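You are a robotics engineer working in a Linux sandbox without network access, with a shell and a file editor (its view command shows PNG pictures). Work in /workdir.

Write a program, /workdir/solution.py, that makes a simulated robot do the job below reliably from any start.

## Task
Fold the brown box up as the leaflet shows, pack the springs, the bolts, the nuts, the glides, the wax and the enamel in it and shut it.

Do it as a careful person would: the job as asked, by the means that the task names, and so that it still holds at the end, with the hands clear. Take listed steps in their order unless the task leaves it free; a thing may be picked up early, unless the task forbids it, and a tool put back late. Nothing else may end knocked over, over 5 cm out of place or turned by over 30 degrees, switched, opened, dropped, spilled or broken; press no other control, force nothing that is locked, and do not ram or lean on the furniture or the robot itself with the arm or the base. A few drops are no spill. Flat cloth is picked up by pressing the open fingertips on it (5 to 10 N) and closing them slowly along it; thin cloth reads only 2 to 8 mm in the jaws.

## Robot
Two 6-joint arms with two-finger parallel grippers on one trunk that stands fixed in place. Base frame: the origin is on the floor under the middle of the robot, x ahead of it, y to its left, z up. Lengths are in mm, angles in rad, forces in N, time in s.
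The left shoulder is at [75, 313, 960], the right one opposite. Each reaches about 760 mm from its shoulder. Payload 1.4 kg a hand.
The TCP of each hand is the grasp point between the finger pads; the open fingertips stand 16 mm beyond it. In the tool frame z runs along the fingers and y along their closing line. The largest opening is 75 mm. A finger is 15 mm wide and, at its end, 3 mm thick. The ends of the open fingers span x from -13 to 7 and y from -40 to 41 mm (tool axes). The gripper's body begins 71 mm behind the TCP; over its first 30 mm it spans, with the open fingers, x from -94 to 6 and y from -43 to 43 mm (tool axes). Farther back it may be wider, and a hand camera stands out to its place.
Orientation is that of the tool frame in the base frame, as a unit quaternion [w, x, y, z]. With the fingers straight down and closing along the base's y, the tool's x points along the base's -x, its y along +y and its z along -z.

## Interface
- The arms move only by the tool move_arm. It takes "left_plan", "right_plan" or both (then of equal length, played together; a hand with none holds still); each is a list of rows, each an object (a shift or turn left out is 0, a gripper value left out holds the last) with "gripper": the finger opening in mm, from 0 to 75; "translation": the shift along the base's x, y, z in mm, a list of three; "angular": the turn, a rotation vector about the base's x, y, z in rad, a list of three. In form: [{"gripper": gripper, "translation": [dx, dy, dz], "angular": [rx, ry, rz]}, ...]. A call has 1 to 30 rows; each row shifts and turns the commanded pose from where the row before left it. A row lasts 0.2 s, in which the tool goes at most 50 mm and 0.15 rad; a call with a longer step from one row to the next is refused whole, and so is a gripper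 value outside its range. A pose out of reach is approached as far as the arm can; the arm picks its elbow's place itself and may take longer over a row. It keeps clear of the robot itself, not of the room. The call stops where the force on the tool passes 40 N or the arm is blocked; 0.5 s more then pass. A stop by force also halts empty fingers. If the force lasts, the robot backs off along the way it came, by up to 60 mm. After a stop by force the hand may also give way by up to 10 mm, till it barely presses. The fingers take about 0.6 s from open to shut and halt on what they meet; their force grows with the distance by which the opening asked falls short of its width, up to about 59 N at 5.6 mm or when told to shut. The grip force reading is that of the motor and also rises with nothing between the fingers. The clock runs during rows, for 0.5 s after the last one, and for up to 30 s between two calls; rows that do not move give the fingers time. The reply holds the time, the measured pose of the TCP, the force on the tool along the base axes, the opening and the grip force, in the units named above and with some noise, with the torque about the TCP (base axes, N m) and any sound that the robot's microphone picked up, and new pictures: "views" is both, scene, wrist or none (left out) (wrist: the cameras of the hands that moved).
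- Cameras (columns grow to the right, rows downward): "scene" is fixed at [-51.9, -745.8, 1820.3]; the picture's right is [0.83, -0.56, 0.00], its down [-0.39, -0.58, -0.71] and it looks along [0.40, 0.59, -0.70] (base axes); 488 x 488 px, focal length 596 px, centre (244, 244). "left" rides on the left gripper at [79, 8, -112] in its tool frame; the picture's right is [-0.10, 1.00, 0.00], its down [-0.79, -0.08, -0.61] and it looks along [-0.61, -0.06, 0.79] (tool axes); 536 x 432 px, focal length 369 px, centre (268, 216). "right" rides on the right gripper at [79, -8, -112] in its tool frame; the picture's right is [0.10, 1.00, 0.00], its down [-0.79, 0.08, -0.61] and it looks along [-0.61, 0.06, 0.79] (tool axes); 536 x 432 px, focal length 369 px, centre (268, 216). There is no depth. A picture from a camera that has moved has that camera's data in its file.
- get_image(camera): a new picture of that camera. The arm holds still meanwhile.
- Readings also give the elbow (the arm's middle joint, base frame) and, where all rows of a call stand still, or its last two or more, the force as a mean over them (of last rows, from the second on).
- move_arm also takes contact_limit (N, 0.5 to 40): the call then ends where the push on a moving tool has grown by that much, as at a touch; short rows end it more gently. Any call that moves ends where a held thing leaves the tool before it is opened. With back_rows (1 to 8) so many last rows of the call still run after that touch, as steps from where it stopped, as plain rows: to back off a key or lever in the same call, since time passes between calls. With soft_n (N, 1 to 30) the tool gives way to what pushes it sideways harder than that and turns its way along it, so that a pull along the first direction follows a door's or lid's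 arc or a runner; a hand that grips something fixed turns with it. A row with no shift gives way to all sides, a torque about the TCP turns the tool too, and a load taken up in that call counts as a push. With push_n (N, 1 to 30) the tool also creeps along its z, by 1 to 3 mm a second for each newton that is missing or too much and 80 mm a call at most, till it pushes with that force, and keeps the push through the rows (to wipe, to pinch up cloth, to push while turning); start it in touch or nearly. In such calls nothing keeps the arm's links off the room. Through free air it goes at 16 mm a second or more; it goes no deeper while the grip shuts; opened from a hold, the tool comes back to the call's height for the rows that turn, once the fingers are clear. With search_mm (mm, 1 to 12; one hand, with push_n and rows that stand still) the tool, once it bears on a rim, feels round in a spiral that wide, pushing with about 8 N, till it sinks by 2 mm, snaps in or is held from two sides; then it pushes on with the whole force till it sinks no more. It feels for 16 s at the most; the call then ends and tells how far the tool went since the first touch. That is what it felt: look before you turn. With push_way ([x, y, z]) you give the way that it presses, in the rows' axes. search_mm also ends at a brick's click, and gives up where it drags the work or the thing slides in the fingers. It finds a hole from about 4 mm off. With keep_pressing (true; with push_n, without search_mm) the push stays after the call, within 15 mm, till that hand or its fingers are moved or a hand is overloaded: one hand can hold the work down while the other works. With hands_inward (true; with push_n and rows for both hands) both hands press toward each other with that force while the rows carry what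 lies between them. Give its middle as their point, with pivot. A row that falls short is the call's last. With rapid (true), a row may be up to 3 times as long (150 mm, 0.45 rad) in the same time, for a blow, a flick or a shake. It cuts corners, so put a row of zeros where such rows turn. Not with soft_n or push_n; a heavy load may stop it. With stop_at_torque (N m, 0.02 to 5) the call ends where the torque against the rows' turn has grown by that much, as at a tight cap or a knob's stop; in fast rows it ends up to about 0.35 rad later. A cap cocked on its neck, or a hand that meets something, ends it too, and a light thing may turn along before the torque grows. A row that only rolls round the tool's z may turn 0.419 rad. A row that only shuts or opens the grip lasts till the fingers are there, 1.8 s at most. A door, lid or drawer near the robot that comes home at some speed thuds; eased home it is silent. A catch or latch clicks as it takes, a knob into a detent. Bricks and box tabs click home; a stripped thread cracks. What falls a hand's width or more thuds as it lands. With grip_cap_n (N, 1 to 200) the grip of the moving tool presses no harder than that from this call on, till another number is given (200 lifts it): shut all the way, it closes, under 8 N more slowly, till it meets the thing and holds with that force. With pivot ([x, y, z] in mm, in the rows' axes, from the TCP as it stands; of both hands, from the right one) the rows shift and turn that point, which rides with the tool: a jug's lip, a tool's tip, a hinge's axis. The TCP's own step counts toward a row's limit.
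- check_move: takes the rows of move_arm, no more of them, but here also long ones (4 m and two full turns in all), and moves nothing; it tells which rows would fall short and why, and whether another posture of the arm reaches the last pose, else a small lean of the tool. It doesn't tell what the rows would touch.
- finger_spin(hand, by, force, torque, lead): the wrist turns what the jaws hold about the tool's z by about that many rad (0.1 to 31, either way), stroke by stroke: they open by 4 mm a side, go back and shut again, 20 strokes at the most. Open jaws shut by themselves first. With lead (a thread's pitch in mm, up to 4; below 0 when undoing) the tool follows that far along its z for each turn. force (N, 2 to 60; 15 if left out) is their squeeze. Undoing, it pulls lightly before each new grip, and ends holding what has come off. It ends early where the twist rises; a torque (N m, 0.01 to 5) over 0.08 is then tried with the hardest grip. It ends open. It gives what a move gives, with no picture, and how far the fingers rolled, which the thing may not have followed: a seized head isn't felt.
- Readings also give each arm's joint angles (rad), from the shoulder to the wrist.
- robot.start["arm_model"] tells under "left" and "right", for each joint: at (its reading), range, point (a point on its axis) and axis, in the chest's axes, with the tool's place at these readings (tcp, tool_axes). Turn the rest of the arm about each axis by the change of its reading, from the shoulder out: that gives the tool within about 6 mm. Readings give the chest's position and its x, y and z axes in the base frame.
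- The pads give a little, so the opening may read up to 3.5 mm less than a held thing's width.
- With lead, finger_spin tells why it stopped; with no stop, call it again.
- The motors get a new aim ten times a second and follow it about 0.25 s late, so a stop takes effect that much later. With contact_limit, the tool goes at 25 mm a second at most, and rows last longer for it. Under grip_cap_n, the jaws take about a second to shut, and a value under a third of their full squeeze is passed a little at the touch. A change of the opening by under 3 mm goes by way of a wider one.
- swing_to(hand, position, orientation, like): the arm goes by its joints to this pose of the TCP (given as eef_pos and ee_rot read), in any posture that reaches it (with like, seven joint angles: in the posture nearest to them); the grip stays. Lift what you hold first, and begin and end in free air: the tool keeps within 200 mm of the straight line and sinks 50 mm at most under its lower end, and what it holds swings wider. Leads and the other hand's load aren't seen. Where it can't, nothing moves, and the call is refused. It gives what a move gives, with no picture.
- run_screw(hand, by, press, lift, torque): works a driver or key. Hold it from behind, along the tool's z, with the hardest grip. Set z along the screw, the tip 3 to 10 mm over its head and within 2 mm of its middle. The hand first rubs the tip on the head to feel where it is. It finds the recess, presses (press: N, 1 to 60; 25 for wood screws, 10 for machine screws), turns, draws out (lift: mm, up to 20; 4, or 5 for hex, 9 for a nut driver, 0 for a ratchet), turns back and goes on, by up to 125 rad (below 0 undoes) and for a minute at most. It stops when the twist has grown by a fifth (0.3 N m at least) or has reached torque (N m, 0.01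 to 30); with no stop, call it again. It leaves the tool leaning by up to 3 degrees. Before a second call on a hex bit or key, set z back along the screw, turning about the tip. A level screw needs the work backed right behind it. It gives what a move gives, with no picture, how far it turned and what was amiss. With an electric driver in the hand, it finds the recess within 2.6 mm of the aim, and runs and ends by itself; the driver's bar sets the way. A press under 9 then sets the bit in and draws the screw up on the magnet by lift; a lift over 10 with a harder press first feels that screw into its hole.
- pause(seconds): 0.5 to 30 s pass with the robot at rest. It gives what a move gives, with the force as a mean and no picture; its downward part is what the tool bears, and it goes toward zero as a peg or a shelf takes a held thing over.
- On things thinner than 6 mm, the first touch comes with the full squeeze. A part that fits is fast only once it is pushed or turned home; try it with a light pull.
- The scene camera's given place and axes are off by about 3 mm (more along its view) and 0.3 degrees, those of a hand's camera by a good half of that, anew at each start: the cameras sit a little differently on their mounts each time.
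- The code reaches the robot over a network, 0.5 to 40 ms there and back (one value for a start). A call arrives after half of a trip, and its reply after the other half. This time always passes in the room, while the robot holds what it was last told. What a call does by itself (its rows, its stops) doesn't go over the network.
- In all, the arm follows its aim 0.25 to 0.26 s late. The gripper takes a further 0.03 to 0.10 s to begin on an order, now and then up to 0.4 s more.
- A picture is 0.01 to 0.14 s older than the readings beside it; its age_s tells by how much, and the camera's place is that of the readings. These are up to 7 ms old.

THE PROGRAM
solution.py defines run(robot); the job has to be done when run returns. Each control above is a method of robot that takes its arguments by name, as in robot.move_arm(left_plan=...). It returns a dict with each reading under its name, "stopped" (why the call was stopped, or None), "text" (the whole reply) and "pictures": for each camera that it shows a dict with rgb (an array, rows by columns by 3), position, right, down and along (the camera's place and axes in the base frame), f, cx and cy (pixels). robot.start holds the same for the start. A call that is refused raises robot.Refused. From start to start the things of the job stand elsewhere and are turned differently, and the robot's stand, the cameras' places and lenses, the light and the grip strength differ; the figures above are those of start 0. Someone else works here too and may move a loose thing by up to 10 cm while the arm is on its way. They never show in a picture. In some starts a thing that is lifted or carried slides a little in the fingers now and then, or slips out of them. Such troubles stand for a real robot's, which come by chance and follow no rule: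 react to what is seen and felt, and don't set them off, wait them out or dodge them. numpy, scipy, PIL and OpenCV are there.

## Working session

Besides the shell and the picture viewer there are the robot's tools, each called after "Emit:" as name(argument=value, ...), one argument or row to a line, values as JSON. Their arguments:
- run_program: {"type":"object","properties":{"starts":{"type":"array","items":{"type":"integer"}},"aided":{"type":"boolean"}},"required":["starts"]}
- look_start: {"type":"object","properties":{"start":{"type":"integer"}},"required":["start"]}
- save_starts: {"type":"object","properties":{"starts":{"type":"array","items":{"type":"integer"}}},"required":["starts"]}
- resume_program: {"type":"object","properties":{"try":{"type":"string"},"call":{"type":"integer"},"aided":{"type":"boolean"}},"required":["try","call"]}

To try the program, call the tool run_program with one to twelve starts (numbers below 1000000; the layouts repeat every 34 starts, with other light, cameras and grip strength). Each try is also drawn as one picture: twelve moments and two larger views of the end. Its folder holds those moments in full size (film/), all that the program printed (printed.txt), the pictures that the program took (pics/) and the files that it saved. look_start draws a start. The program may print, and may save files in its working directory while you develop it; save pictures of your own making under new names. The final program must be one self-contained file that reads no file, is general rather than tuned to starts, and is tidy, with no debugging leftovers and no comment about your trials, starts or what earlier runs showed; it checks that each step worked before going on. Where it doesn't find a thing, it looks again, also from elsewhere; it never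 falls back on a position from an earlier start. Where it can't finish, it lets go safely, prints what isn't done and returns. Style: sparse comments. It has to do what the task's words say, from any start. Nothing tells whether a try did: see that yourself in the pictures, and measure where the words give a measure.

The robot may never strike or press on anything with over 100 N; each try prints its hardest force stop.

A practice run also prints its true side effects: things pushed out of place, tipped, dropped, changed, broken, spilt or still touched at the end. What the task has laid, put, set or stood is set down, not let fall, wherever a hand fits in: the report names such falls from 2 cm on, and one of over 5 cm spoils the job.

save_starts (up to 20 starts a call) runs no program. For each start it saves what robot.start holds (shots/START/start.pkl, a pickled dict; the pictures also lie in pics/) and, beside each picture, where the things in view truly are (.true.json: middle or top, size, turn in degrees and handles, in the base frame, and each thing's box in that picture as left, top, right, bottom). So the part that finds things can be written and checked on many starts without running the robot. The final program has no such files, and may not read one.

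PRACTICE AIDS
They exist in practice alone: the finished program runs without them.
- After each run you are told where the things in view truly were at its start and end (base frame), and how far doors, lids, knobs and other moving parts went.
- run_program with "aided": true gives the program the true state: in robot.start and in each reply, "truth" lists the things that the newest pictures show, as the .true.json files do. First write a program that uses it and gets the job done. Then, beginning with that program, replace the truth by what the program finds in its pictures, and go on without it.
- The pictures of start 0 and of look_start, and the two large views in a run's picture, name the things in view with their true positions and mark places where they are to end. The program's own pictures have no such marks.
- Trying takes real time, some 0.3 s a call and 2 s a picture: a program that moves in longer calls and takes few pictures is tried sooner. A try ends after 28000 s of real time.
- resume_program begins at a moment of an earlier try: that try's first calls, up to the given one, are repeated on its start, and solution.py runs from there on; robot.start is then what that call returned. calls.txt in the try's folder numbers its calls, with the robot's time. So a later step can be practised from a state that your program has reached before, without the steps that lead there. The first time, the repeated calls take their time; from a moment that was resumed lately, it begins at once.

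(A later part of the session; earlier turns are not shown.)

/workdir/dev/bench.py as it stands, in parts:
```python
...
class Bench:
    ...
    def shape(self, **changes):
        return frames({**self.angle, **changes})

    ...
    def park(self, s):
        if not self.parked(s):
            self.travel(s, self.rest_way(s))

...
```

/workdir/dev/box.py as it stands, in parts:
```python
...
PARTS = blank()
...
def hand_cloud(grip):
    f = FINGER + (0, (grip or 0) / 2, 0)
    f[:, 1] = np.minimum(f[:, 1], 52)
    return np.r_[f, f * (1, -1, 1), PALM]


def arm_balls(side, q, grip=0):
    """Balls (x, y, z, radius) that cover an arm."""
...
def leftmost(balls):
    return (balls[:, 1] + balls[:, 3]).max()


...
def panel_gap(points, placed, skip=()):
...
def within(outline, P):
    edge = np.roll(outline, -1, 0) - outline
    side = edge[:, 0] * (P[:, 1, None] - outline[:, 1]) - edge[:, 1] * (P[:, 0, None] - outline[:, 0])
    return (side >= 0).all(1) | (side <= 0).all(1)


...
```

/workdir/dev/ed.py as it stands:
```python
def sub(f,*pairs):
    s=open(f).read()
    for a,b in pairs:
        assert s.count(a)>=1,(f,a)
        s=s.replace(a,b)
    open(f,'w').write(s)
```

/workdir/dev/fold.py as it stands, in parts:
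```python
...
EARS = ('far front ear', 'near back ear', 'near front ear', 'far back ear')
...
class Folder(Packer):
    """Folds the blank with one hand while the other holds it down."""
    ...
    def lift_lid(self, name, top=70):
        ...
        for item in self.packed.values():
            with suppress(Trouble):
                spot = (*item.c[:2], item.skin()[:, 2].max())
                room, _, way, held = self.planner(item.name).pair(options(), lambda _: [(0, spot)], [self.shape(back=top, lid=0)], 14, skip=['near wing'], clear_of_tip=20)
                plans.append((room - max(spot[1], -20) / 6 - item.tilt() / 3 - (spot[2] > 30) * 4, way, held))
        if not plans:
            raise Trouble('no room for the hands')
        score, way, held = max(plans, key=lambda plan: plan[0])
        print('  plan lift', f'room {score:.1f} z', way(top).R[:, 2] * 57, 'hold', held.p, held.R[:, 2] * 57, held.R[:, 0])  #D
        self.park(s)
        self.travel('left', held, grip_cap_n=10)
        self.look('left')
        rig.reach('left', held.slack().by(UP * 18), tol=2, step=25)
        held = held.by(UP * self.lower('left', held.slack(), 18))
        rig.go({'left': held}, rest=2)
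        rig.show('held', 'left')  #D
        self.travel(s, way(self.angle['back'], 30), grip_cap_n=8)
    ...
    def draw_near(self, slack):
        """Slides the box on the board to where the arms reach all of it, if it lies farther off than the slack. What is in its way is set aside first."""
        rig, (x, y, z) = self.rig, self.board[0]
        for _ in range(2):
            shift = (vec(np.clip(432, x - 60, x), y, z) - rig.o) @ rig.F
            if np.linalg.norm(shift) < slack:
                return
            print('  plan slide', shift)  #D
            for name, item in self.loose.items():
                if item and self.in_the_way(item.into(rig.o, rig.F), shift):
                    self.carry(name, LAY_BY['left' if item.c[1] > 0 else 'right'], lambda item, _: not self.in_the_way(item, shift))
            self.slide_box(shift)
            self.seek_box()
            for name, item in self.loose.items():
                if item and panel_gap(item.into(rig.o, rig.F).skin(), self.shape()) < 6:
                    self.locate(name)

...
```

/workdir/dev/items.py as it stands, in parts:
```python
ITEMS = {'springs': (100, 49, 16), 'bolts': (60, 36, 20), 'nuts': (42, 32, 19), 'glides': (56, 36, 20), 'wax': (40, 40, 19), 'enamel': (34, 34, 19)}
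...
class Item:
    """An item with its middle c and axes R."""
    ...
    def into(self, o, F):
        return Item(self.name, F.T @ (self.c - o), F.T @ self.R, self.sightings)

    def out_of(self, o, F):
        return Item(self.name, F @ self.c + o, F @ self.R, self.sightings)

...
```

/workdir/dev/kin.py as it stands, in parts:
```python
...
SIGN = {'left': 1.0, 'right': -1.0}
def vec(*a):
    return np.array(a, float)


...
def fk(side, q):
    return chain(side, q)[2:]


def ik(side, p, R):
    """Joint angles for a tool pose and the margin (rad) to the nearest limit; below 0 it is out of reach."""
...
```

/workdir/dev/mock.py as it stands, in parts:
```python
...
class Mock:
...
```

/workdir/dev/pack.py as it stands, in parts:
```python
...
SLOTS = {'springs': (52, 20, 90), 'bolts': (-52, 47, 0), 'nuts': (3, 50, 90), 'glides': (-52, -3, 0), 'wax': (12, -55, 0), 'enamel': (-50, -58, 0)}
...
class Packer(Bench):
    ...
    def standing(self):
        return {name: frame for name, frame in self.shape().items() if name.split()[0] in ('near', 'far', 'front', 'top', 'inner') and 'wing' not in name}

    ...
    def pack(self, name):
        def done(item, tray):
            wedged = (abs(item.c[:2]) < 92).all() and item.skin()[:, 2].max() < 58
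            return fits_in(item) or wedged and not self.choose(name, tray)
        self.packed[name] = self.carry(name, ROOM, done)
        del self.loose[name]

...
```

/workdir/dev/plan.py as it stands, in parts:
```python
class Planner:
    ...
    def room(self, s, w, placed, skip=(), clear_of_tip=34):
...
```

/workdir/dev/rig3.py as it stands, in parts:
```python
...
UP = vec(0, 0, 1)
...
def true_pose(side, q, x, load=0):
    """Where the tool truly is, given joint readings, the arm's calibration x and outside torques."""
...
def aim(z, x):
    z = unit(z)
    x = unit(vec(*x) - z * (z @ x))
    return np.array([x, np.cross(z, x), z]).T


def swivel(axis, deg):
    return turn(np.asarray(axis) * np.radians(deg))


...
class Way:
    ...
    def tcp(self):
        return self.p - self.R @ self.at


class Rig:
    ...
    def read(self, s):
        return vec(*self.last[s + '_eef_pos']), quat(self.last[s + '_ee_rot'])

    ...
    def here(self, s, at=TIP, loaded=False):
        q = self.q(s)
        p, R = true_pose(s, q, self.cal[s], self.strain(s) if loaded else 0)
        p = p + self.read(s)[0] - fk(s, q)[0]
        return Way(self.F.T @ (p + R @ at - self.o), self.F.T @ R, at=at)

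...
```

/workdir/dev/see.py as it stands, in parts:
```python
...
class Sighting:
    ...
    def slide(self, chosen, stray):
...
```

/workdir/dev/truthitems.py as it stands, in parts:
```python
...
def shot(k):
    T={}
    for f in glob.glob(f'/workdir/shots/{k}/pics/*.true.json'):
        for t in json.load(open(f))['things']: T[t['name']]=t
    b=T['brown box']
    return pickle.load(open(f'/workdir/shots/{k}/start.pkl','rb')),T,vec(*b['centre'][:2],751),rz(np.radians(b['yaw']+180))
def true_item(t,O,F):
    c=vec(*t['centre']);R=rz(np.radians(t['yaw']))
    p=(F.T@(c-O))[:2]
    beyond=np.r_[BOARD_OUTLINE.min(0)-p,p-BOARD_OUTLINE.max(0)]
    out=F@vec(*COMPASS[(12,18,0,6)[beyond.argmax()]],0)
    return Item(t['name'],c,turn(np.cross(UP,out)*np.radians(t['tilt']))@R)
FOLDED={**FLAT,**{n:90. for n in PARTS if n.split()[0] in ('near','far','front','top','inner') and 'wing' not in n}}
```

```bash
cd /workdir/dev; cat d6.py d5.py mock.py lib.py plan.py box.py
```

```text
exec(open('mock.py').read());exec(open('truthitems.py').read())
import io,contextlib,traceback
def one(k):
    S,T,O,F=shot(k);r=Mock(S);job=Folder(r);job.board=job.rig.o,job.rig.F=O,F;job.rig.wall=O[1]+525
    job.loose={n:true_item(T[n],O,F) for n in ITEMS if n in T}
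    shapes=[]
    def look(self,s,loose={},loaded=False):
        for n in loose:
            if n in EARS and self.angle[n]==0 and len(loose)>1: self.angle[n]=-8
        if 'near' in loose and self.angle['near']>80 and self.angle['far front ear']<50: self.angle['near']=84
        elif 'near' in loose and self.angle['near']>80: self.angle['near']=88
        shapes.append((r.n,self.shape()))
    Folder.look=look;Folder.look_at=lambda *a:None;Folder.seek_box=lambda s:setattr(s.rig,'o',s.rig.o-(min(s.rig.o[0]-445,48),0,0));Folder.locate=lambda s,n:None;Folder.inspect=lambda s,n:print('!! inspect',n);Folder.contents_show=lambda s:False;Folder.locked=lambda s:s.angle['front']>7
    rep=r.reply
    def reply():
        o=rep()
        for s in SIGN:
            o[s+'_grip_width']=max(o[s+'_grip_width'],1.2)
            q=job.rig.aim[s];p,R=fk(s,q)
            if s in job.rig.goal: o.update({s+'_eef_pos':p.tolist(),s+'_ee_rot':np.roll(Rot.from_matrix(R).as_quat(),1).tolist(),s+'_joint angles':np.insert(q,2,0).tolist()})
        return o
    r.reply=reply
    t=time.time()
    with contextlib.redirect_stdout(io.StringIO()) as f:
        for s in SIGN: job.park(s)
        for label,step,*args in [('sides', job.fold_sides), ('ears', job.fold_ears), ('front', job.fold_front),('x',job.loose.clear),('wings', job.stand_up, 'far wing', 'near wing', 'flap'), ('lid', job.close),('w',job.withdraw)]:
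            print('==',label,r.n)
            try: step(*args)
            except Trouble as e: print('!!',e)
            except Exception: print('!!',traceback.format_exc()[-400:].replace('\n',' | '))
    worst={}
    for n,s,p,R,g in r.trail:
        q=ik(s,p,R)[0];p,R=true_pose(s,q,np.zeros(18));hand=(hand_cloud(g)@R.T+p-O);b=arm_balls(s,q,g)
        for key,v in dict(wall=O[1]+525-leftmost(b),leaf=(200+.3*hand[:,2]-hand[:,0])[abs(hand[:,1])<260].min(initial=99),stand=(np.hypot(np.maximum(b[:,0]-162,0),np.maximum(b[:,2]-893,0))-b[:,3])[b[:,2]>815].min()).items():
            worst[key]=min(worst.get(key,(99,)),(round(v),n))
    L=f.getvalue().splitlines();open(f'/tmp/d6_{k}.txt','w').write(f.getvalue())
    rooms=[f"{l.split(' room ')[0][7:].replace('left','L').replace('right','R')} {l.split(' room ')[1].split()[0]}" for l in L if l.startswith('  plan') and ' room ' in l and float(l.split(' room ')[1].split()[0])<6]
    return f'{k} calls {r.n} t {r.t:.0f} cpu {time.time()-t:.0f} {worst} {rooms}\n'+''.join(l[:300]+'\n' for l in L if any(a in l for a in ('!!','REACH','MOCK',': ')) and 'peek' not in l)[:700]
from multiprocessing import Pool
print(''.join(Pool(2).map(one,list(map(int,sys.argv[1:])),1)))
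exec(open('mock.py').read());exec(open('truthitems.py').read())
import io,contextlib
def one(k):
    global find_item
    S,T,O,F=shot(k);r=Mock(S);job=Packer(r);job.board=job.rig.o,job.rig.F=O,F;job.angle=dict(FOLDED);job.rig.wall=O[1]+525
    W={n:true_item(T[n],O,F) if n in T else Item(n,vec(O[0],O[1]-450,761),np.eye(3)) for n in ITEMS};job.loose=dict(W);job.rig.cal={s:np.zeros(18) for s in SIGN}
    rep=r.reply;H={}
    def reply():
        o=rep();o['pictures']=S['pictures'];job.rig.last=o
        for s in SIGN:
            w=job.rig.here(s);p,R=F@w.tcp()+O,F@w.R
            if s in H:
                n,h=H[s];W[n]=h.out_of(p,R)
                if r.grip[s]>0: W[n]=W[n].toppled();del H[s]
            if r.grip[s]==0 and s not in H:
                for n,it in W.items():
                    h=it.into(p,R)
                    if np.linalg.norm(h.c-PAD)<16 and abs(h.c[1])<8: H[s]=n,h
            if s in H: o[s+'_grip_width']=np.ptp(H[s][1].skin()[:,1]) if abs(H[s][1].R[1]).max()>.999 or is_round(H[s][0]) else 2*H[s][1].half[abs(H[s][1].R[1]).argmax()]
        return o
    r.reply=reply
    find_item=lambda name,*a:W[name]
    Packer.look=lambda *a:None
    Shot.view=lambda *a,**k:None
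    nudge=Packer.nudge
    def nd(name): nudge(job,name);W[name]=job.loose[name]
    job.nudge=nd
    t=time.time()
    with contextlib.redirect_stdout(io.StringIO()) as f:
        for s in SIGN: job.park(s)
        for n in ITEMS:
            try: job.pack(n)
            except Trouble as e: print('!!',e)
    worst={}
    for n,s,p,R,g in r.trail:
        q=ik(s,p,R)[0];p,R=true_pose(s,q,np.zeros(18));hand=(hand_cloud(max(g,30))@R.T+p-O);b=arm_balls(s,q,g)
        for key,v in dict(wall=O[1]+525-leftmost(b),leaf=(200+.3*hand[:,2]-hand[:,0])[abs(hand[:,1])<260].min(initial=99),box=panel_gap(hand@F,job.standing()),stand=(np.hypot(np.maximum(b[:,0]-162,0),np.maximum(b[:,2]-893,0))-b[:,3])[b[:,2]>815].min()).items():
            worst[key]=min(worst.get(key,(99,)),(round(v),n))
    L=f.getvalue().splitlines();open(f'/tmp/d5_{k}.txt','w').write(f.getvalue())
    return f'{k} calls {r.n} t {r.t:.0f} cpu {time.time()-t:.0f} {worst}\n'+''.join(l[:170]+'\n' for l in L if any(a in l for a in ('!!','nudge','REACH','MOCK')))[:900]
from multiprocessing import Pool
print(''.join(Pool(2).map(one,list(map(int,sys.argv[1:])),1)))
import sys,time,pickle
exec(open('/workdir/solution.py').read())
np.set_printoptions(precision=1,suppress=True,linewidth=200)
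class Mock:
    class Refused(Exception): pass
    def __init__(self,start):
        self.start={k:v for k,v in start.items()};self.n=0;self.t=0;self.truth={}
        self.pose={s:(vec(*start[s+'_eef_pos']),quat(start[s+'_ee_rot'])) for s in SIGN};self.grip={s:start[s+'_grip_width'] for s in SIGN}
        self.trail=[]
    def reply(self):
        self.n+=1;o={'stopped':None,'time':self.t,'pictures':{},'text':''}
        for s in SIGN:
            p,R=self.pose[s];q,m=ik(s,p,R)
            if m<0: print('   MOCK out of reach',s,p,round(m,2))
            o.update({s+'_eef_pos':p.tolist(),s+'_ee_rot':np.roll(Rot.from_matrix(R).as_quat(),1).tolist(),s+'_joint angles':np.insert(q,2,0).tolist(),s+'_grip_width':self.grip[s],s+'_contact_force':[0,0,0],s+'_finger_force':0})
        return o
    def move_arm(self,left_plan=None,right_plan=None,**kw):
        for s,plan in (('left',left_plan),('right',right_plan)):
            for r in plan or []:
                p,R=self.pose[s];d=vec(*r.get('translation',(0,0,0)));a=vec(*r.get('angular',(0,0,0)))
                assert np.linalg.norm(d)<=50 and np.linalg.norm(a)<=.15 and len(plan)<=30 and 0<=r.get('gripper',0)<=75,(r,len(plan))
                self.pose[s]=p+d,turn(a)@R;self.grip[s]=r.get('gripper',self.grip[s])
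                q,m=ik(s,*self.pose[s])
                if m<0: print('   MOCK row out of reach',s,self.pose[s][0],round(m,2))
                self.trail.append((self.n,s,*self.pose[s],self.grip[s]))
        if left_plan and right_plan: assert len(left_plan)==len(right_plan)
        self.t+=.2*len(left_plan or right_plan)+.5
        return self.reply()
    def pause(self,seconds): self.t+=seconds;return self.reply()
    def swing_to(self,hand,position,orientation,like=None): self.pose[hand]=vec(*position),quat(orientation);return self.reply()
    def mark(self,*a,**k): pass
from tools import *
import time
for f in ('kin','cals','rig3','box','see','items','eyes'): exec(compile(open(f'/workdir/dev/{f}.py').read(),f+'.py','exec'))
TN={'near': 'right side', 'far': 'left side', 'front': 'front wall', 'top': 'wall top', 'inner': 'inner wall', 'back': 'back wall', 'lid': 'lid', 'flap': 'lid flap',
         'near wing': 'right lid wing', 'far wing': 'left lid wing', **{f'{a} {e} ear': f'{b} {e} ear' for a, b in (('near', 'right'), ('far', 'left')) for e in ('front', 'back')}}
def campose(p): return vec(*p['position']),np.array([p['right'],p['down'],p['along']]).T
def handcam(s,o,x):
    q=np.delete(o[s+'_joint angles'],2);c0,C0=campose(o['pictures'][s])
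    p0,R0=fk(s,q);p,R=true_pose(s,q,x)
    return p+R@(R0.T@(c0-p0)+x[12:15]),R@turn(np.radians(x[15:]))@R0.T@C0
def looks(run):
    T={};ang={n:0. for n in PARTS}
    for n,name,kw,o in load(run):
        if name=='mark':
            yield n,kw['label'],None,None,None,None;continue
        for t in o.get('truth',[]) or []: T[t['name'].replace('brown box ','')]=t
        if o.get('pictures'):
            for k,v in TN.items():
                if v in T: ang[k]=T[v]['now']
            b=T['brown box']
            yield n,None,o,vec(*b['centre'][:2],751),rz(np.radians(b['yaw']+180)),dict(ang)
def draw(e,z=2):
    im=cv2.resize(e.view.rgb,None,fx=z,fy=z,interpolation=cv2.INTER_CUBIC)
    d,w=e.peaks(3)
    for (u,v),ww,c,k in zip((e.uv+.5)*z-.5,w/e.weight,e.clear,EDGE_KIND[e.index]):
        if c: cv2.circle(im,(int(round(u)),int(round(v))),1,[(0,255,0),(0,120,255),(255,0,255)][k] if ww>.3 else (255,0,0),-1)
    return im
import json
def shot(k):
    T={}
    for f in glob.glob(f'/workdir/shots/{k}/pics/*.true.json'):
        for t in json.load(open(f))['things']: T[t['name']]=t
    b=T['brown box']
    return pickle.load(open(f'/workdir/shots/{k}/start.pkl','rb')),T,vec(*b['centre'][:2],751),rz(np.radians(b['yaw']+180))
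def arms(o): return [arm_balls(s,np.delete(o[s+'_joint angles'],2),o[s+'_grip_width']) for s in SIGN]
FLAT={n:0. for n in PARTS}

class Fake:
    def __init__(s,o): s.start=o
def rigat(o): return Rig(Fake(o))


class Planner:
    """Rates hand poses by the room (mm) that they leave to joint limits, the robot's stand, the wall, the leaflet, the box and loose items."""

    def __init__(self, rig, board, items):
        self.rig, self.board, self.items = rig, board, items

    def room(self, s, w, placed, skip=(), clear_of_tip=34):
        rig = self.rig
        q, tau, margin = rig.joints(s, w, 1)
        if margin < 0:
            return margin * 100 - 20, None
        aimed = q + tau / STIFF
        cloud = arm_balls(s, q, w.grip)
        if w.force.any():
            cloud = np.r_[cloud, arm_balls(s, aimed, w.grip)]
            margin = min(margin, ik(s, *fk(s, aimed))[1])
        stand = (np.hypot(np.maximum(cloud[:, 0] - 162, 0), np.maximum(cloud[:, 2] - 893, 0)) - cloud[:, 3])[cloud[:, 2] > 815].min()
        own = hand_cloud(w.grip)
        hand = own @ w.R.T + w.tcp()
        loose = min([item.gaps(hand).min() for item in self.items if np.linalg.norm(item.c - w.p) < 220], default=99)
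        hand = hand[own[:, 2] < 16 - clear_of_tip]
        world = hand @ rig.F.T + rig.o - self.board
        leaflet = (200 + .3 * world[:, 2] - world[:, 0])[abs(world[:, 1]) < 260].min(initial=99)
        room = min(margin * 100, stand - 6, (rig.wall - leftmost(cloud)) / 3, leaflet - 5, loose - 4, hand[:, 2].min() - 3, panel_gap(hand, placed, skip) - 2)
        return room, cloud

    def rate(self, s, path, **kw):
        """Least room along a list of (way, panel frames), and the points that the arm sweeps."""
        least, clouds = 15, []
        for w, placed in path:
            room, cloud = self.room(s, w, placed, **kw)
            least = min(least, room)
            if cloud is None or least < -5:
                return min(least, -6), None
            clouds.append(cloud)
        return least, np.concatenate(clouds)

    def best(self, options, **kw):
        """options: (cost, side, path, payload); gives the workable ones, best first, with room and swept points."""
        rated = []
        for cost, s, path, payload in sorted(options, key=lambda o: o[0]):
            if len(rated) >= 24 and 15 - cost < sorted(r[0] for r in rated)[-24]:
                break
            room, cloud = self.rate(s, path, **kw)
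            if cloud is not None:
                rated.append((room - cost, room, cost, s, cloud, payload))
        return sorted(rated, key=lambda r: -r[0])

    def holds(self, s, spots, shapes, force):
        """Ways of pressing a closed hand on one of the spots, clear of the box in all its shapes."""
        out = []
        for spot in spots:
            away = self.rig.F.T @ (self.rig.F @ spot + self.rig.o - (60, 300 * SIGN[s], 0))
            bearing = np.degrees(np.arctan2(away[1], away[0]))
            for tilt, off in [(0, 0)] + [(t, o) for t in (15, 28, 38, 47) for o in (-70, -35, 0, 35, 70)]:
                for roll in (-90, -45, 0, 45, 90):
                    R = swivel(np.cross(level(bearing + off), UP), tilt) @ aim(-UP, level(bearing + 180 + roll))
                    if R[2, 0] > .3:
                        continue
                    w = Way(spot, R, 0, (0, 0, -force), (-6 * np.clip(R[2, 0] * 8, -1, 1), 0, 16))
                    room, cloud = self.room(s, w, shapes[0], clear_of_tip=20)
                    if room > 0:
                        hand = hand_cloud(0)
                        hand = hand[hand[:, 2] < -4] @ R.T + w.tcp()
                        room = min(room, 15, *[panel_gap(hand, placed) - 2 for placed in shapes])
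                        out.append((room, tilt / 15, w, cloud))
        return out

    def pair(self, options, spots, shapes, force, **kw):
        """The best worker out of the options, with a way for the other hand to hold the blank meanwhile.

        spots(payload) lists (cost, place) for the holding hand."""
        best, known = (-1e9,), {}
        for score, room, cost, s, cloud, payload in self.best(options, **kw)[:24]:
            if score < best[0]:
                break
            for price, spot in spots(payload):
                key = (s, *spot)
                if score - price < best[0]:
                    continue
                if key not in known:
                    known[key] = self.holds(OTHER[s], [vec(*spot)], shapes, force)
                for space, lean, w, points in known[key]:
                    if min(room, space) - cost - price - lean > best[0]:
                        apart = (ball_gap(cloud, points) - 12) / 1.5
                        least = min(room, space, apart)
                        best = max(best, (least - cost - price - lean - 20 * (least < 0), least, s, payload, w), key=lambda b: b[0])
        if len(best) == 1 or best[1] < -3:
            raise Trouble('no room for the hands')
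        return best[1:]


def both_halves(half):
    return half + [(-x, y) for x, y in half[::-1]]


def blank():
    """name: parent, hinge point, outward direction and outline, as the blank lies flat."""
    parts = {'base': (None, (0, 0), (0, 1), both_halves([(101.6, -96.6), (101.6, 96.3)])),
             'front': ('base', (0, 96.3), (0, 1), both_halves([(101, 96.3), (101, 149.5)])),
             'top': ('front', (0, 149.5), (0, 1), both_halves([(98.5, 149.5), (98, 156.3)])),
             'inner': ('top', (0, 156.3), (0, 1), both_halves([(97.8, 156.3), (96.8, 206.3)])),
             'back': ('base', (0, -96.6), (0, -1), both_halves([(101, -149.7), (101, -96.6)])),
             'lid': ('back', (0, -149.7), (0, -1), both_halves([(97, -332.5), (97, -149.7)])),
             'flap': ('lid', (0, -332.5), (0, -1), both_halves([(81, -378), (92, -332.5)]))}
    for side, m in (('near', -1), ('far', 1)):
        def mirrored(points, n=1):
            return [(m * x, n * y) for x, y in points][::m * n]
        parts[side] = ('base', (m * 101.6, 0), (m, 0), mirrored([(101.6, -93.3), (154.7, -93.3), (154.7, 93.3), (101.6, 93.3)]))
        for end, n in (('front', 1), ('back', -1)):
            parts[f'{side} {end} ear'] = (side, (m * 128, n * 93.3), (0, n), mirrored([(104, 93.3), (152.8, 93.3), (152.8, 132), (142.3, 153.1), (104, 153.1)], n))
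        parts[side + ' wing'] = ('lid', (m * 97, -255), (m, 0), mirrored([(97, -325.8), (142.3, -310), (142.4, -204), (122.8, -176.5), (108, -163), (97, -156)]))
    return {k: (p, vec(*h, 1.5), vec(*u, 0), np.array(o, float)) for k, (p, h, u, o) in parts.items()}


PARTS = blank()


def frames(angles):
    """Each panel's rotation and shift from the flat blank, for crease angles in degrees."""
    out = {}
    for name, (parent, hinge, u, _) in PARTS.items():
        if parent is None:
            out[name] = np.eye(3), np.zeros(3)
        else:
            R, t = out[parent]
            Q = swivel(np.cross(u, UP), angles[name])
            out[name] = R @ Q, R @ (hinge - Q @ hinge) + t
    return out


def crease(angles, name):
    """A crease's middle, its flap's direction when unfolded, and the direction that the flap first moves in."""
    parent, hinge, u, _ = PARTS[name]
    R, t = frames(angles)[parent]
    return R @ hinge + t, R @ u, R @ UP


def span(name):
    _, hinge, u, outline = PARTS[name]
    return ((outline - hinge[:2]) @ u[:2]).max()


def grid(xs, ys, zs):
    return np.stack(np.meshgrid(xs, ys, zs), -1).reshape(-1, 3)


FINGER_RIBS = ((16, -6, 3), (6, -16, 5), (-6, -28, 7.5), (-18, -40, 10), (-30, -52, 14), (-45, -82, 20), (-60, -92, 25))
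FINGER = np.array([(x, y, z) for z, back, thick in FINGER_RIBS for x in np.linspace(back, 6, 2 + int(-back / 22)) for y in (0, thick)])
PALM = np.r_[grid(np.linspace(-94, 6, 6), np.linspace(-45, 45, 5), (-71, -101)),
             [(-44 + 36 * np.cos(a), 36 * np.sin(a), z) for a in np.arange(8) * np.pi / 4 for z in (-122, -144)],
             grid((25, 48), (0,), (-110,)), grid((67, 99), (-22, 0, 22), (-102, -134))]
HAND_BALLS = np.array([(-6, 0, 0, 18), (-22, 0, -38, 30), (-62, 0, -55, 32), (-44, 0, -125, 42), (35, 0, -110, 14), (60, 0, -114, 14), (83, 0, -118, 24)]
                      + [(x, y, -85, 33) for x in (-20, -68) for y in (-20, 20)])


def hand_cloud(grip):
    f = FINGER + (0, (grip or 0) / 2, 0)
    f[:, 1] = np.minimum(f[:, 1], 52)
    return np.r_[f, f * (1, -1, 1), PALM]


def arm_balls(side, q, grip=0):
    """Balls (x, y, z, radius) that cover an arm."""
    (_, shoulder, elbow, wrist, roll, _), axes, p, R = chain(side, q)
    across, motor = axes[1], axes[4] * SIGN[side]
    along = turn(across * FORE_BEND) @ unit(wrist - elbow)
    balls = [(*shoulder + (elbow - shoulder) * k, 34) for k in (.4, .55, .7, .85)]
    balls += [(*p + across * k, 36) for p in (elbow, (elbow + wrist - along * 170) / 2, wrist - along * 170) for k in (-20, 20)]
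    balls += [(*wrist - along * k, 34) for k in (35, 70, 105, 140)]
    balls += [(*wrist, 42), (*(wrist + roll) / 2 + motor * 30, 40)] + [(*roll + motor * k, 37) for k in (0, 35, 70)]
    hand = HAND_BALLS + (0, 0, 0, (grip or 0) / 3) * (HAND_BALLS[:, 2:3] > -60)
    return np.r_[balls, np.c_[hand[:, :3] @ R.T + p, hand[:, 3]]]


def leftmost(balls):
    return (balls[:, 1] + balls[:, 3]).max()


def ball_gap(a, b):
    return (cdist(a[:, :3], b[:, :3]) - a[:, 3:] - b[:, 3]).min()


def panel_gap(points, placed, skip=()):
    gap = 1e3
    for name, (R, t) in placed.items():
        if name not in skip:
            outline = PARTS[name][3]
            P = (points - t) @ R
            d = np.maximum(np.maximum((*outline.min(0), 0) - P, P - (*outline.max(0), 3)), 0)
            gap = min(gap, np.sqrt((d * d).sum(1).min()))
    return gap


def finger_skin():
    z, back, thick = np.array(FINGER_RIBS[::-1], float).T
    return np.array([(x, y, h) for h in np.arange(16, -50, -2.) for x in np.linspace(np.interp(h, z, back), 6, 5) for y in (0, np.interp(h, z, thick))])


SKIN = finger_skin()


def within(outline, P):
    edge = np.roll(outline, -1, 0) - outline
    side = edge[:, 0] * (P[:, 1, None] - outline[:, 1]) - edge[:, 1] * (P[:, 0, None] - outline[:, 0])
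    return (side >= 0).all(1) | (side <= 0).all(1)


def touching(placed, name, spot, R, force, face=1, grip=0):
    """The way in which a hand, a fingertip over a spot of the flat blank, bears on that panel's outer (1) or inner (-1) face."""
    Q, t = placed[name]
    skin, tip = np.r_[SKIN, SKIN * (1, -1, 1)], TIP
    if grip:
        finger = np.sign(R[2, 1])
        skin, tip = (SKIN + (0, grip / 2, 0)) * (1, finger, 1), TIP + (0, finger * grip / 2, 0)
    P = (skin - tip) @ R.T @ Q + (*spot, 0)
    k = np.argmax(np.where(within(PARTS[name][3], P), P[:, 2] * face, -1e3))
    return Way(Q @ (*P[k, :2], 1.5 - 1.5 * face) + t, R, grip, Q[:, 2] * face * force, skin[k])
```

```bash
cd /workdir/dev; pkill -f replay.py; export OMP_NUM_THREADS=1 OPENBLAS_NUM_THREADS=1
cat truthitems.py; cat items.py | head -60; ls ../shots
cat > d6.py <<'EOF'
exec(open('mock.py').read());exec(open('truthitems.py').read())
import io,contextlib,traceback
from collections import defaultdict
class Seen: support=defaultdict(lambda:5);share=.8;points=500
def one(k):
    S,T,O,F=shot(k);r=Mock(S);job=Folder(r);job.board=job.rig.o,job.rig.F=O,F;job.rig.wall=O[1]+525
    job.loose={n:true_item(T[n],O,F) for n in ITEMS if n in T}
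    shapes=[]
    def look(self,s,*guesses,loaded=False):
        loose=guesses[0] if guesses else {}
        for n in loose:
            if n in EARS and self.angle[n]==0 and len(loose)>1: self.angle[n]=-8
        if 'near' in loose and self.angle['near']>80 and self.angle['far front ear']<50: self.angle['near']=84
        elif 'near' in loose and self.angle['near']>80: self.angle['near']=88
        shapes.append((r.n,self.shape()))
        return Seen
    def carry(self,name,room,done):
        print('!! carry',name,room[0]); self.loose[name]=Item(name,np.mean(room,0)*(1,1,0)+(0,0,12),np.eye(3)).out_of(self.rig.o,self.rig.F)
    def fill():
        job.draw_near(20)
        for n,(x,y,deg) in SLOTS.items():
            it=Item(n,vec(x,y,0),swivel(UP,deg));job.packed[n]=Item(n,vec(x,y,3+it.half[2]),it.R)
        job.loose.clear()
    Folder.carry=carry
    Folder.look=look;Folder.look_at=lambda *a:None;Folder.seek_box=lambda s:None;Folder.locate=lambda s,n:None;Folder.inspect=lambda s,n:print('!! inspect',n);Folder.contents_show=lambda s:False;Folder.locked=lambda s:s.angle['front']>7
    rep=r.reply
    def reply():
        o=rep()
        for s in SIGN:
            o[s+'_grip_width']=max(o[s+'_grip_width'],1.2)
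            q=job.rig.aim[s];p,R=fk(s,q)
            if s in job.rig.goal: o.update({s+'_eef_pos':p.tolist(),s+'_ee_rot':np.roll(Rot.from_matrix(R).as_quat(),1).tolist(),s+'_joint angles':np.insert(q,2,0).tolist()})
        return o
    r.reply=reply
    t=time.time()
    with contextlib.redirect_stdout(io.StringIO()) as f:
        for s in SIGN: job.park(s)
        for label,step,*args in [('sides', job.fold_sides), ('ears', job.fold_ears), ('front', job.fold_front),('x',fill),('wings', job.fold_lid_flaps), ('lid', job.close),('w',job.withdraw)]:
            print('==',label,r.n)
            try: step(*args)
            except Trouble as e: print('!!',e)
            except Exception: print('!!',traceback.format_exc()[-400:].replace('\n',' | '))
    worst={}
    for n,s,p,R,g in r.trail:
        q=ik(s,p,R)[0];p,R=true_pose(s,q,np.zeros(18));hand=(hand_cloud(g)@R.T+p-O);b=arm_balls(s,q,g)
        for key,v in dict(wall=O[1]+525-leftmost(b),leaf=(200+.3*hand[:,2]-hand[:,0])[abs(hand[:,1])<260].min(initial=99),stand=(np.hypot(np.maximum(b[:,0]-162,0),np.maximum(b[:,2]-893,0))-b[:,3])[b[:,2]>815].min()).items():
            worst[key]=min(worst.get(key,(99,)),(round(v),n))
    L=f.getvalue().splitlines();open(f'/tmp/d6_{k}.txt','w').write(f.getvalue())
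    rooms=[f"{l.split(' room ')[0][7:].replace('left','L').replace('right','R')} {l.split(' room ')[1].split()[0]}" for l in L if l.startswith('  plan') and ' room ' in l and float(l.split(' room ')[1].split()[0])<6]
    return f'{k} calls {r.n} t {r.t:.0f} cpu {time.time()-t:.0f} {worst} {rooms}\n'+''.join(l[:300]+'\n' for l in L if any(a in l for a in ('!!','REACH','MOCK',': ','plan slide','plan lift')) and 'peek' not in l)[:1200]
from multiprocessing import Pool
print(''.join(Pool(2).map(one,list(map(int,sys.argv[1:])),1)))
EOF
time python3 d6.py 0 3 9 17
```

```text
import json,glob
def shot(k):
    T={}
    for f in glob.glob(f'/workdir/shots/{k}/pics/*.true.json'):
        for t in json.load(open(f))['things']: T[t['name']]=t
    b=T['brown box']
    return pickle.load(open(f'/workdir/shots/{k}/start.pkl','rb')),T,vec(*b['centre'][:2],751),rz(np.radians(b['yaw']+180))
def true_item(t,O,F):
    c=vec(*t['centre']);R=rz(np.radians(t['yaw']))
    p=(F.T@(c-O))[:2]
    beyond=np.r_[BOARD_OUTLINE.min(0)-p,p-BOARD_OUTLINE.max(0)]
    out=F@vec(*COMPASS[(12,18,0,6)[beyond.argmax()]],0)
    return Item(t['name'],c,turn(np.cross(UP,out)*np.radians(t['tilt']))@R)
FOLDED={**FLAT,**{n:90. for n in PARTS if n.split()[0] in ('near','far','front','top','inner') and 'wing' not in n}}


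ITEMS = {'springs': (100, 49, 16), 'bolts': (60, 36, 20), 'nuts': (42, 32, 19), 'glides': (56, 36, 20), 'wax': (40, 40, 19), 'enamel': (34, 34, 19)}
# bearing, least strength and spread of each colour in the plane of log(R/G) and log(G/B)
HUES = {'bolts': (228, .18, .5), 'nuts': (84, .5, .17), 'glides': (138, .17, .55), 'wax': (6, .28, .35), 'enamel': (306, .15, .55)}
COMPASS = np.array([level(a)[:2] for a in range(0, 360, 15)])


def is_round(name):
    return ITEMS[name][0] == ITEMS[name][1]


def item_skin(name):
    half = vec(*ITEMS[name]) / 2
    if is_round(name):
        return np.array([(*xy * k, z) for xy in COMPASS for k, z in ((1, 1), (1, -1), (.5, -1))]) * half
    return grid(np.linspace(-1, 1, 9), np.linspace(-1, 1, 5), (-1, 1)) * half


ITEM_SKIN = {name: item_skin(name) for name in ITEMS}


class Item:
    """An item with its middle c and axes R."""

    def __init__(self, name, c, R, sightings=()):
        self.name, self.c, self.R, self.half, self.sightings = name, c, R, vec(*ITEMS[name]) / 2, list(sightings)

    def skin(self):
        return ITEM_SKIN[self.name] @ self.R.T + self.c

    def into(self, o, F):
        return Item(self.name, F.T @ (self.c - o), F.T @ self.R, self.sightings)

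    def out_of(self, o, F):
        return Item(self.name, F @ self.c + o, F @ self.R, self.sightings)

    def tilt(self):
        return np.degrees(np.arccos(min(1, abs(self.R[2, 2]))))

    def toppled(self):
        """The item once it has tipped from its lowest edge onto a face."""
        skin, k = self.skin(), 2 if self.tilt() < 60 else abs(self.R[2]).argmax()
        up = self.R[:, k] * np.sign(self.R[2, k])
        Q = turn(np.cross(up, UP) * np.arccos(min(up[2], 1)) / max(np.hypot(*up[:2]), 1e-6) * (k == 2 or not is_round(self.name)))
        foot = skin[skin[:, 2].argmin()]
        return Item(self.name, Q @ (self.c - foot) + foot, Q @ self.R)

    def gaps(self, points):
        P = abs((points - self.c) @ self.R)
        if is_round(self.name):
            P[:, 0], P[:, 1] = np.hypot(P[:, 0], P[:, 1]), 0
        P -= self.half
        return np.linalg.norm(np.maximum(P, 0), axis=1) + np.minimum(P.max(1), 0)


def ground(P, board):
    """The height of the table, the board or the flat card under points of the base frame, with some room at the edges."""
    o, F = board
    xy = ((P - o) @ F)[:, :2]
0
1
10
11
12
13
14
15
16
17
18
19
2
3
4
5
6
7
8
9
0 calls 387 t 1133 cpu 118 {'wall': (81, 0), 'leaf': (77, 99), 'stand': (45, 123)} []
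  plan slide [-57.   0.   0.]
  plan lift room 9.7 z [ -2.7   0.  -56.9] hold [ 12. -55.  22.] [ 15.4 -31.5 -44.9] [-0.9 -0.3 -0.1]
3 calls 384 t 1109 cpu 118 {'wall': (48, 0), 'leaf': (76, 98), 'stand': (52, 110)} []
  plan slide [-60.  -1.   0.]
!! carry nuts [-60. 245.   0.]
  plan lift room 15.5 z [  5.2  -9.9 -55.9] hold [-52.  -3.  23.] [  8.4 -25.4 -50.3] [-1.  -0.2 -0.1]
9 calls 388 t 1134 cpu 114 {'wall': (38, 0), 'leaf': (80, 102), 'stand': (58, 239)} []
  plan slide [-60.   0.   0.]
!! carry bolts [-60. 245.   0.]
!! carry enamel [ -85. -320.    3.]
  plan lift room 15.5 z [  5.2  -9.9 -55.9] hold [-52.  -3.  23.] [  8.2 -25.5 -50.3] [-1.  -0.2 -0.1]
17 calls 372 t 1099 cpu 123 {'wall': (90, 0), 'leaf': (13, 60), 'stand': (-1, 13)} ['near wing R 2.4']
  plan lift room 9.7 z [ -2.7   0.  -56.9] hold [ 12. -55.  22.] [ 13.1 -32.5 -44.9] [-1.  -0.2 -0.1]

real	4m2.633s
user	7m46.804s
sys	0m0.293s
```

```bash
cd /workdir/dev; export OMP_NUM_THREADS=1 OPENBLAS_NUM_THREADS=1
python3 - <<'EOF'
from ed import sub
sub('d5.py',("job=Packer(r);job.board=job.rig.o,job.rig.F=O,F;job.angle=dict(FOLDED)","job=Folder(r);job.board=job.rig.o,job.rig.F=O,F"),
("        for n in ITEMS:\n            try: job.pack(n)\n            except Trouble as e: print('!!',e)",
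"""        def slide(shift):
            print('!! slide',shift,{n:it.into(job.rig.o,F).c for n,it in W.items()})
            for n,it in W.items():
                if within(PARTS['lid'][3],it.into(job.rig.o,F).c[None])[0]: W[n]=Item(n,it.c+F@shift,it.R)
            job.rig.o=job.rig.o+F@shift
        job.slide_box=slide;job.seek_box=lambda:None
        try:
            job.draw_near(34);job.angle=dict(FOLDED);job.fill()
        except Trouble as e: print('!!',e)"""),
("w=job.rig.here(s);p,R=F@w.tcp()+O,F@w.R","w=job.rig.here(s);p,R=F@w.tcp()+job.rig.o,F@w.R"),
("box=panel_gap(hand@F,job.standing()),",""),
("l[:170]+'\\n' for l in L if any(a in l for a in ('!!','nudge','REACH','MOCK')))[:900]","l[:370]+'\\n' for l in L if any(a in l for a in ('!!','nudge','REACH','MOCK',': ')))[:1500]"))
EOF
time python3 d5.py 3 9 13 0
```

```text
3 calls 209 t 356 cpu 34 {'wall': (31, 77), 'leaf': (85, 48), 'stand': (46, 12)}
!! slide [-60.  -1.   0.] {'springs': array([131.4, 320.3,   8. ]), 'bolts': array([-114.7,  382.1,    4. ]), 'nuts': array([ 42.4, 283.9,   0.9]), 'glides': array([-141. , -460.5,   10. ]), 'wax': array([ -57.9, -524.1,    5. ]), 'enamel': array([  24.7, -439.6,    9. ])}
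9 calls 241 t 409 cpu 38 {'wall': (38, 0), 'leaf': (76, 77), 'stand': (61, 43)}
!! slide [-60.   0.   0.] {'springs': array([138., 288.,   8.]), 'bolts': array([ 12.2, 288.4,   2.7]), 'nuts': array([-18., 348.,   9.]), 'glides': array([ 109., -504.,   10.]), 'wax': array([ -35., -418.,    9.]), 'enamel': array([  -0.7, -251.8,    4.5])}
13 calls 202 t 344 cpu 36 {'wall': (46, 30), 'leaf': (99,), 'stand': (41, 15)}
!! slide [-28.   0.   0.] {'springs': array([ 70., 378.,   4.]), 'bolts': array([-59., 365.,   6.]), 'nuts': array([-167.,  222.,    9.]), 'glides': array([  30., -471.,   10.]), 'wax': array([ -86., -543.,   -2.]), 'enamel': array([  -1.9, -253.6,    9.9])}
0 calls 176 t 282 cpu 28 {'wall': (69, 60), 'leaf': (82, 17), 'stand': (59, 0)}
!! slide [-57.   0.   0.] {'springs': array([151., 361.,   6.]), 'bolts': array([ 20., 263.,  10.]), 'nuts': array([-136.,  354.,    8.]), 'glides': array([ 146., -488.,   10.]), 'wax': array([  91., -504.,    9.]), 'enamel': array([ 193., -408.,    6.])}

real	1m10.841s
user	2m13.578s
sys	0m0.860s
```

```bash
cd /workdir/dev; grep -v lower /tmp/d5_3.txt | head -40; grep lower /tmp/d5_3.txt | head -12
```

```text
  plan slide [-60.  -1.   0.]
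3 spot nuts [313.  43. 755.] None
  choose nuts left cost 3.3+1.2 room 9 z [  0.   0. -57.] x [-1.  -0.2  0. ] 68.0 42.0
6 spot nuts [313.  43. 755.] None
  choose nuts left cost 3.3+1.2 room 9 z [  0.   0. -57.] x [-1.  -0.2  0. ] 68.0 42.0
8 spot nuts [313.  43. 755.] None
  choose nuts left cost 3.3+1.2 room 9 z [  0.   0. -57.] x [-1.  -0.2  0. ] 68.0 42.0
  grip nuts 42.0 42.0
27 put nuts [550.2 332.9 756.4] None
31 spot nuts [548.3 331.1 751.9] None
!! slide [-60.  -1.   0.] {'springs': array([131.4, 320.3,   8. ]), 'bolts': array([-114.7,  382.1,    4. ]), 'nuts': array([ 42.4, 283.9,   0.9]), 'glides': array([-141. , -460.5,   10. ]), 'wax': array([ -57.9, -524.1,    5. ]), 'enamel': array([  24.7, -439.6,    9. ])}
== springs 31
33 spot springs [638. 366. 759.] None
  choose springs left cost 5.6+3.1 room 11 z [ 23.5   8.5 -51.2] x [-0.8 -0.3 -0.4] 75 49.0
36 spot springs [638. 366. 759.] None
  choose springs left cost 5.6+3.1 room 11 z [ 23.5   8.5 -51.2] x [-0.8 -0.3 -0.4] 75 49.0
38 spot springs [638. 366. 759.] None
  choose springs left cost 5.6+3.1 room 11 z [ 23.5   8.5 -51.2] x [-0.8 -0.3 -0.4] 75 49.0
  grip springs 49.779381252345665 49.0
57 put springs [486.6  66.6 758.7] None
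61 spot springs [487.7  68.8 756.1] None
== bolts 61
62 spot bolts [393. 432. 755.] None
  choose bolts left cost 1.5+1.9 room 11 z [  0.   0. -57.] x [-0.2  1.   0. ] 62.0 36.0
65 spot bolts [393. 432. 755.] None
  choose bolts left cost 1.5+1.9 room 11 z [  0.   0. -57.] x [-0.2  1.   0. ] 62.0 36.0
67 spot bolts [393. 432. 755.] None
  choose bolts left cost 1.5+1.9 room 11 z [  0.   0. -57.] x [-0.2  1.   0. ] 62.0 36.0
  grip bolts 36.90354453543744 36.0
86 put bolts [390.1  91.  760.7] None
90 spot bolts [391.2  93.5 757.3] None
== nuts 90
91 spot nuts [548.3 331.1 751.9] None
  choose nuts left cost 5.7+4.3 room 15 z [  0.   0. -57.] x [0.2 1.  0. ] 68.0 42.0
95 spot nuts [548.3 331.1 751.9] None
  choose nuts left cost 5.7+4.3 room 15 z [  0.   0. -57.] x [0.2 1.  0. ] 68.0 42.0
97 spot nuts [548.3 331.1 751.9] None
  choose nuts left cost 5.7+4.3 room 15 z [  0.   0. -57.] x [0.2 1.  0. ] 68.0 42.0
  grip nuts 42.30819238927894 42.0
117 put nuts [437.4  47.  759.6] None
13 lower 18 free -3.1 l at [-187.7   -7.3   18.7] err [ 0.2  1.  -3.3] [ 0.3 -0.3 -0.5] push [0.3 0.3 4.7]
14 lower 12 free -3.1 l at [-187.7   -7.3   12.8] err [ 0.2  1.  -3.2] [ 0.3 -0.3 -0.5] push [0.3 0.3 4.7]
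15 lower 6 free -3.1 l at [-187.8   -7.3    6.8] err [ 0.1  1.  -3.2] [ 0.3 -0.3 -0.5] push [0.3 0.3 4.7]
16 lower 0 free -3.1 l at [-187.8   -7.2    0.8] err [ 0.1  1.1 -3.2] [ 0.3 -0.3 -0.5] push [0.3 0.3 4.7]
24 lower 18 free -1.8 l at [ 43.9 284.3  32.5] err [-0.6 -1.7 -4.1] [-0.4 -0.1  0.3] push [-0.6 -0.5  1.6]
25 lower 12 free -1.8 l at [ 43.9 284.3  26.5] err [-0.7 -1.7 -4.1] [-0.4 -0.1  0.3] push [-0.6 -0.5  1.6]
26 lower 6 free -1.8 l at [ 43.8 284.3  20.5] err [-0.7 -1.7 -4.1] [-0.4 -0.1  0.3] push [-0.6 -0.5  1.6]
27 lower 0 free -1.8 l at [ 43.8 284.3  14.5] err [-0.8 -1.7 -4.1] [-0.4 -0.1  0.3] push [-0.6 -0.5  1.6]
43 lower 18 free -0.8 l at [191.2 321.6  25.1] err [-0.2  0.2 -3.9] [0.3 0.1 0.5] push [-1.4 -0.5  3.3]
44 lower 12 free -0.8 l at [191.2 321.6  19.1] err [-0.2  0.2 -3.9] [0.3 0.1 0.5] push [-1.4 -0.6  3.3]
45 lower 6 free -0.8 l at [191.1 321.6  13.1] err [-0.3  0.2 -3.9] [0.3 0.1 0.5] push [-1.4 -0.6  3.3]
46 lower 0 free -0.8 l at [191.1 321.6   7.1] err [-0.3  0.2 -3.9] [0.3 0.1 0.5] push [-1.5 -0.6  3.3]
```

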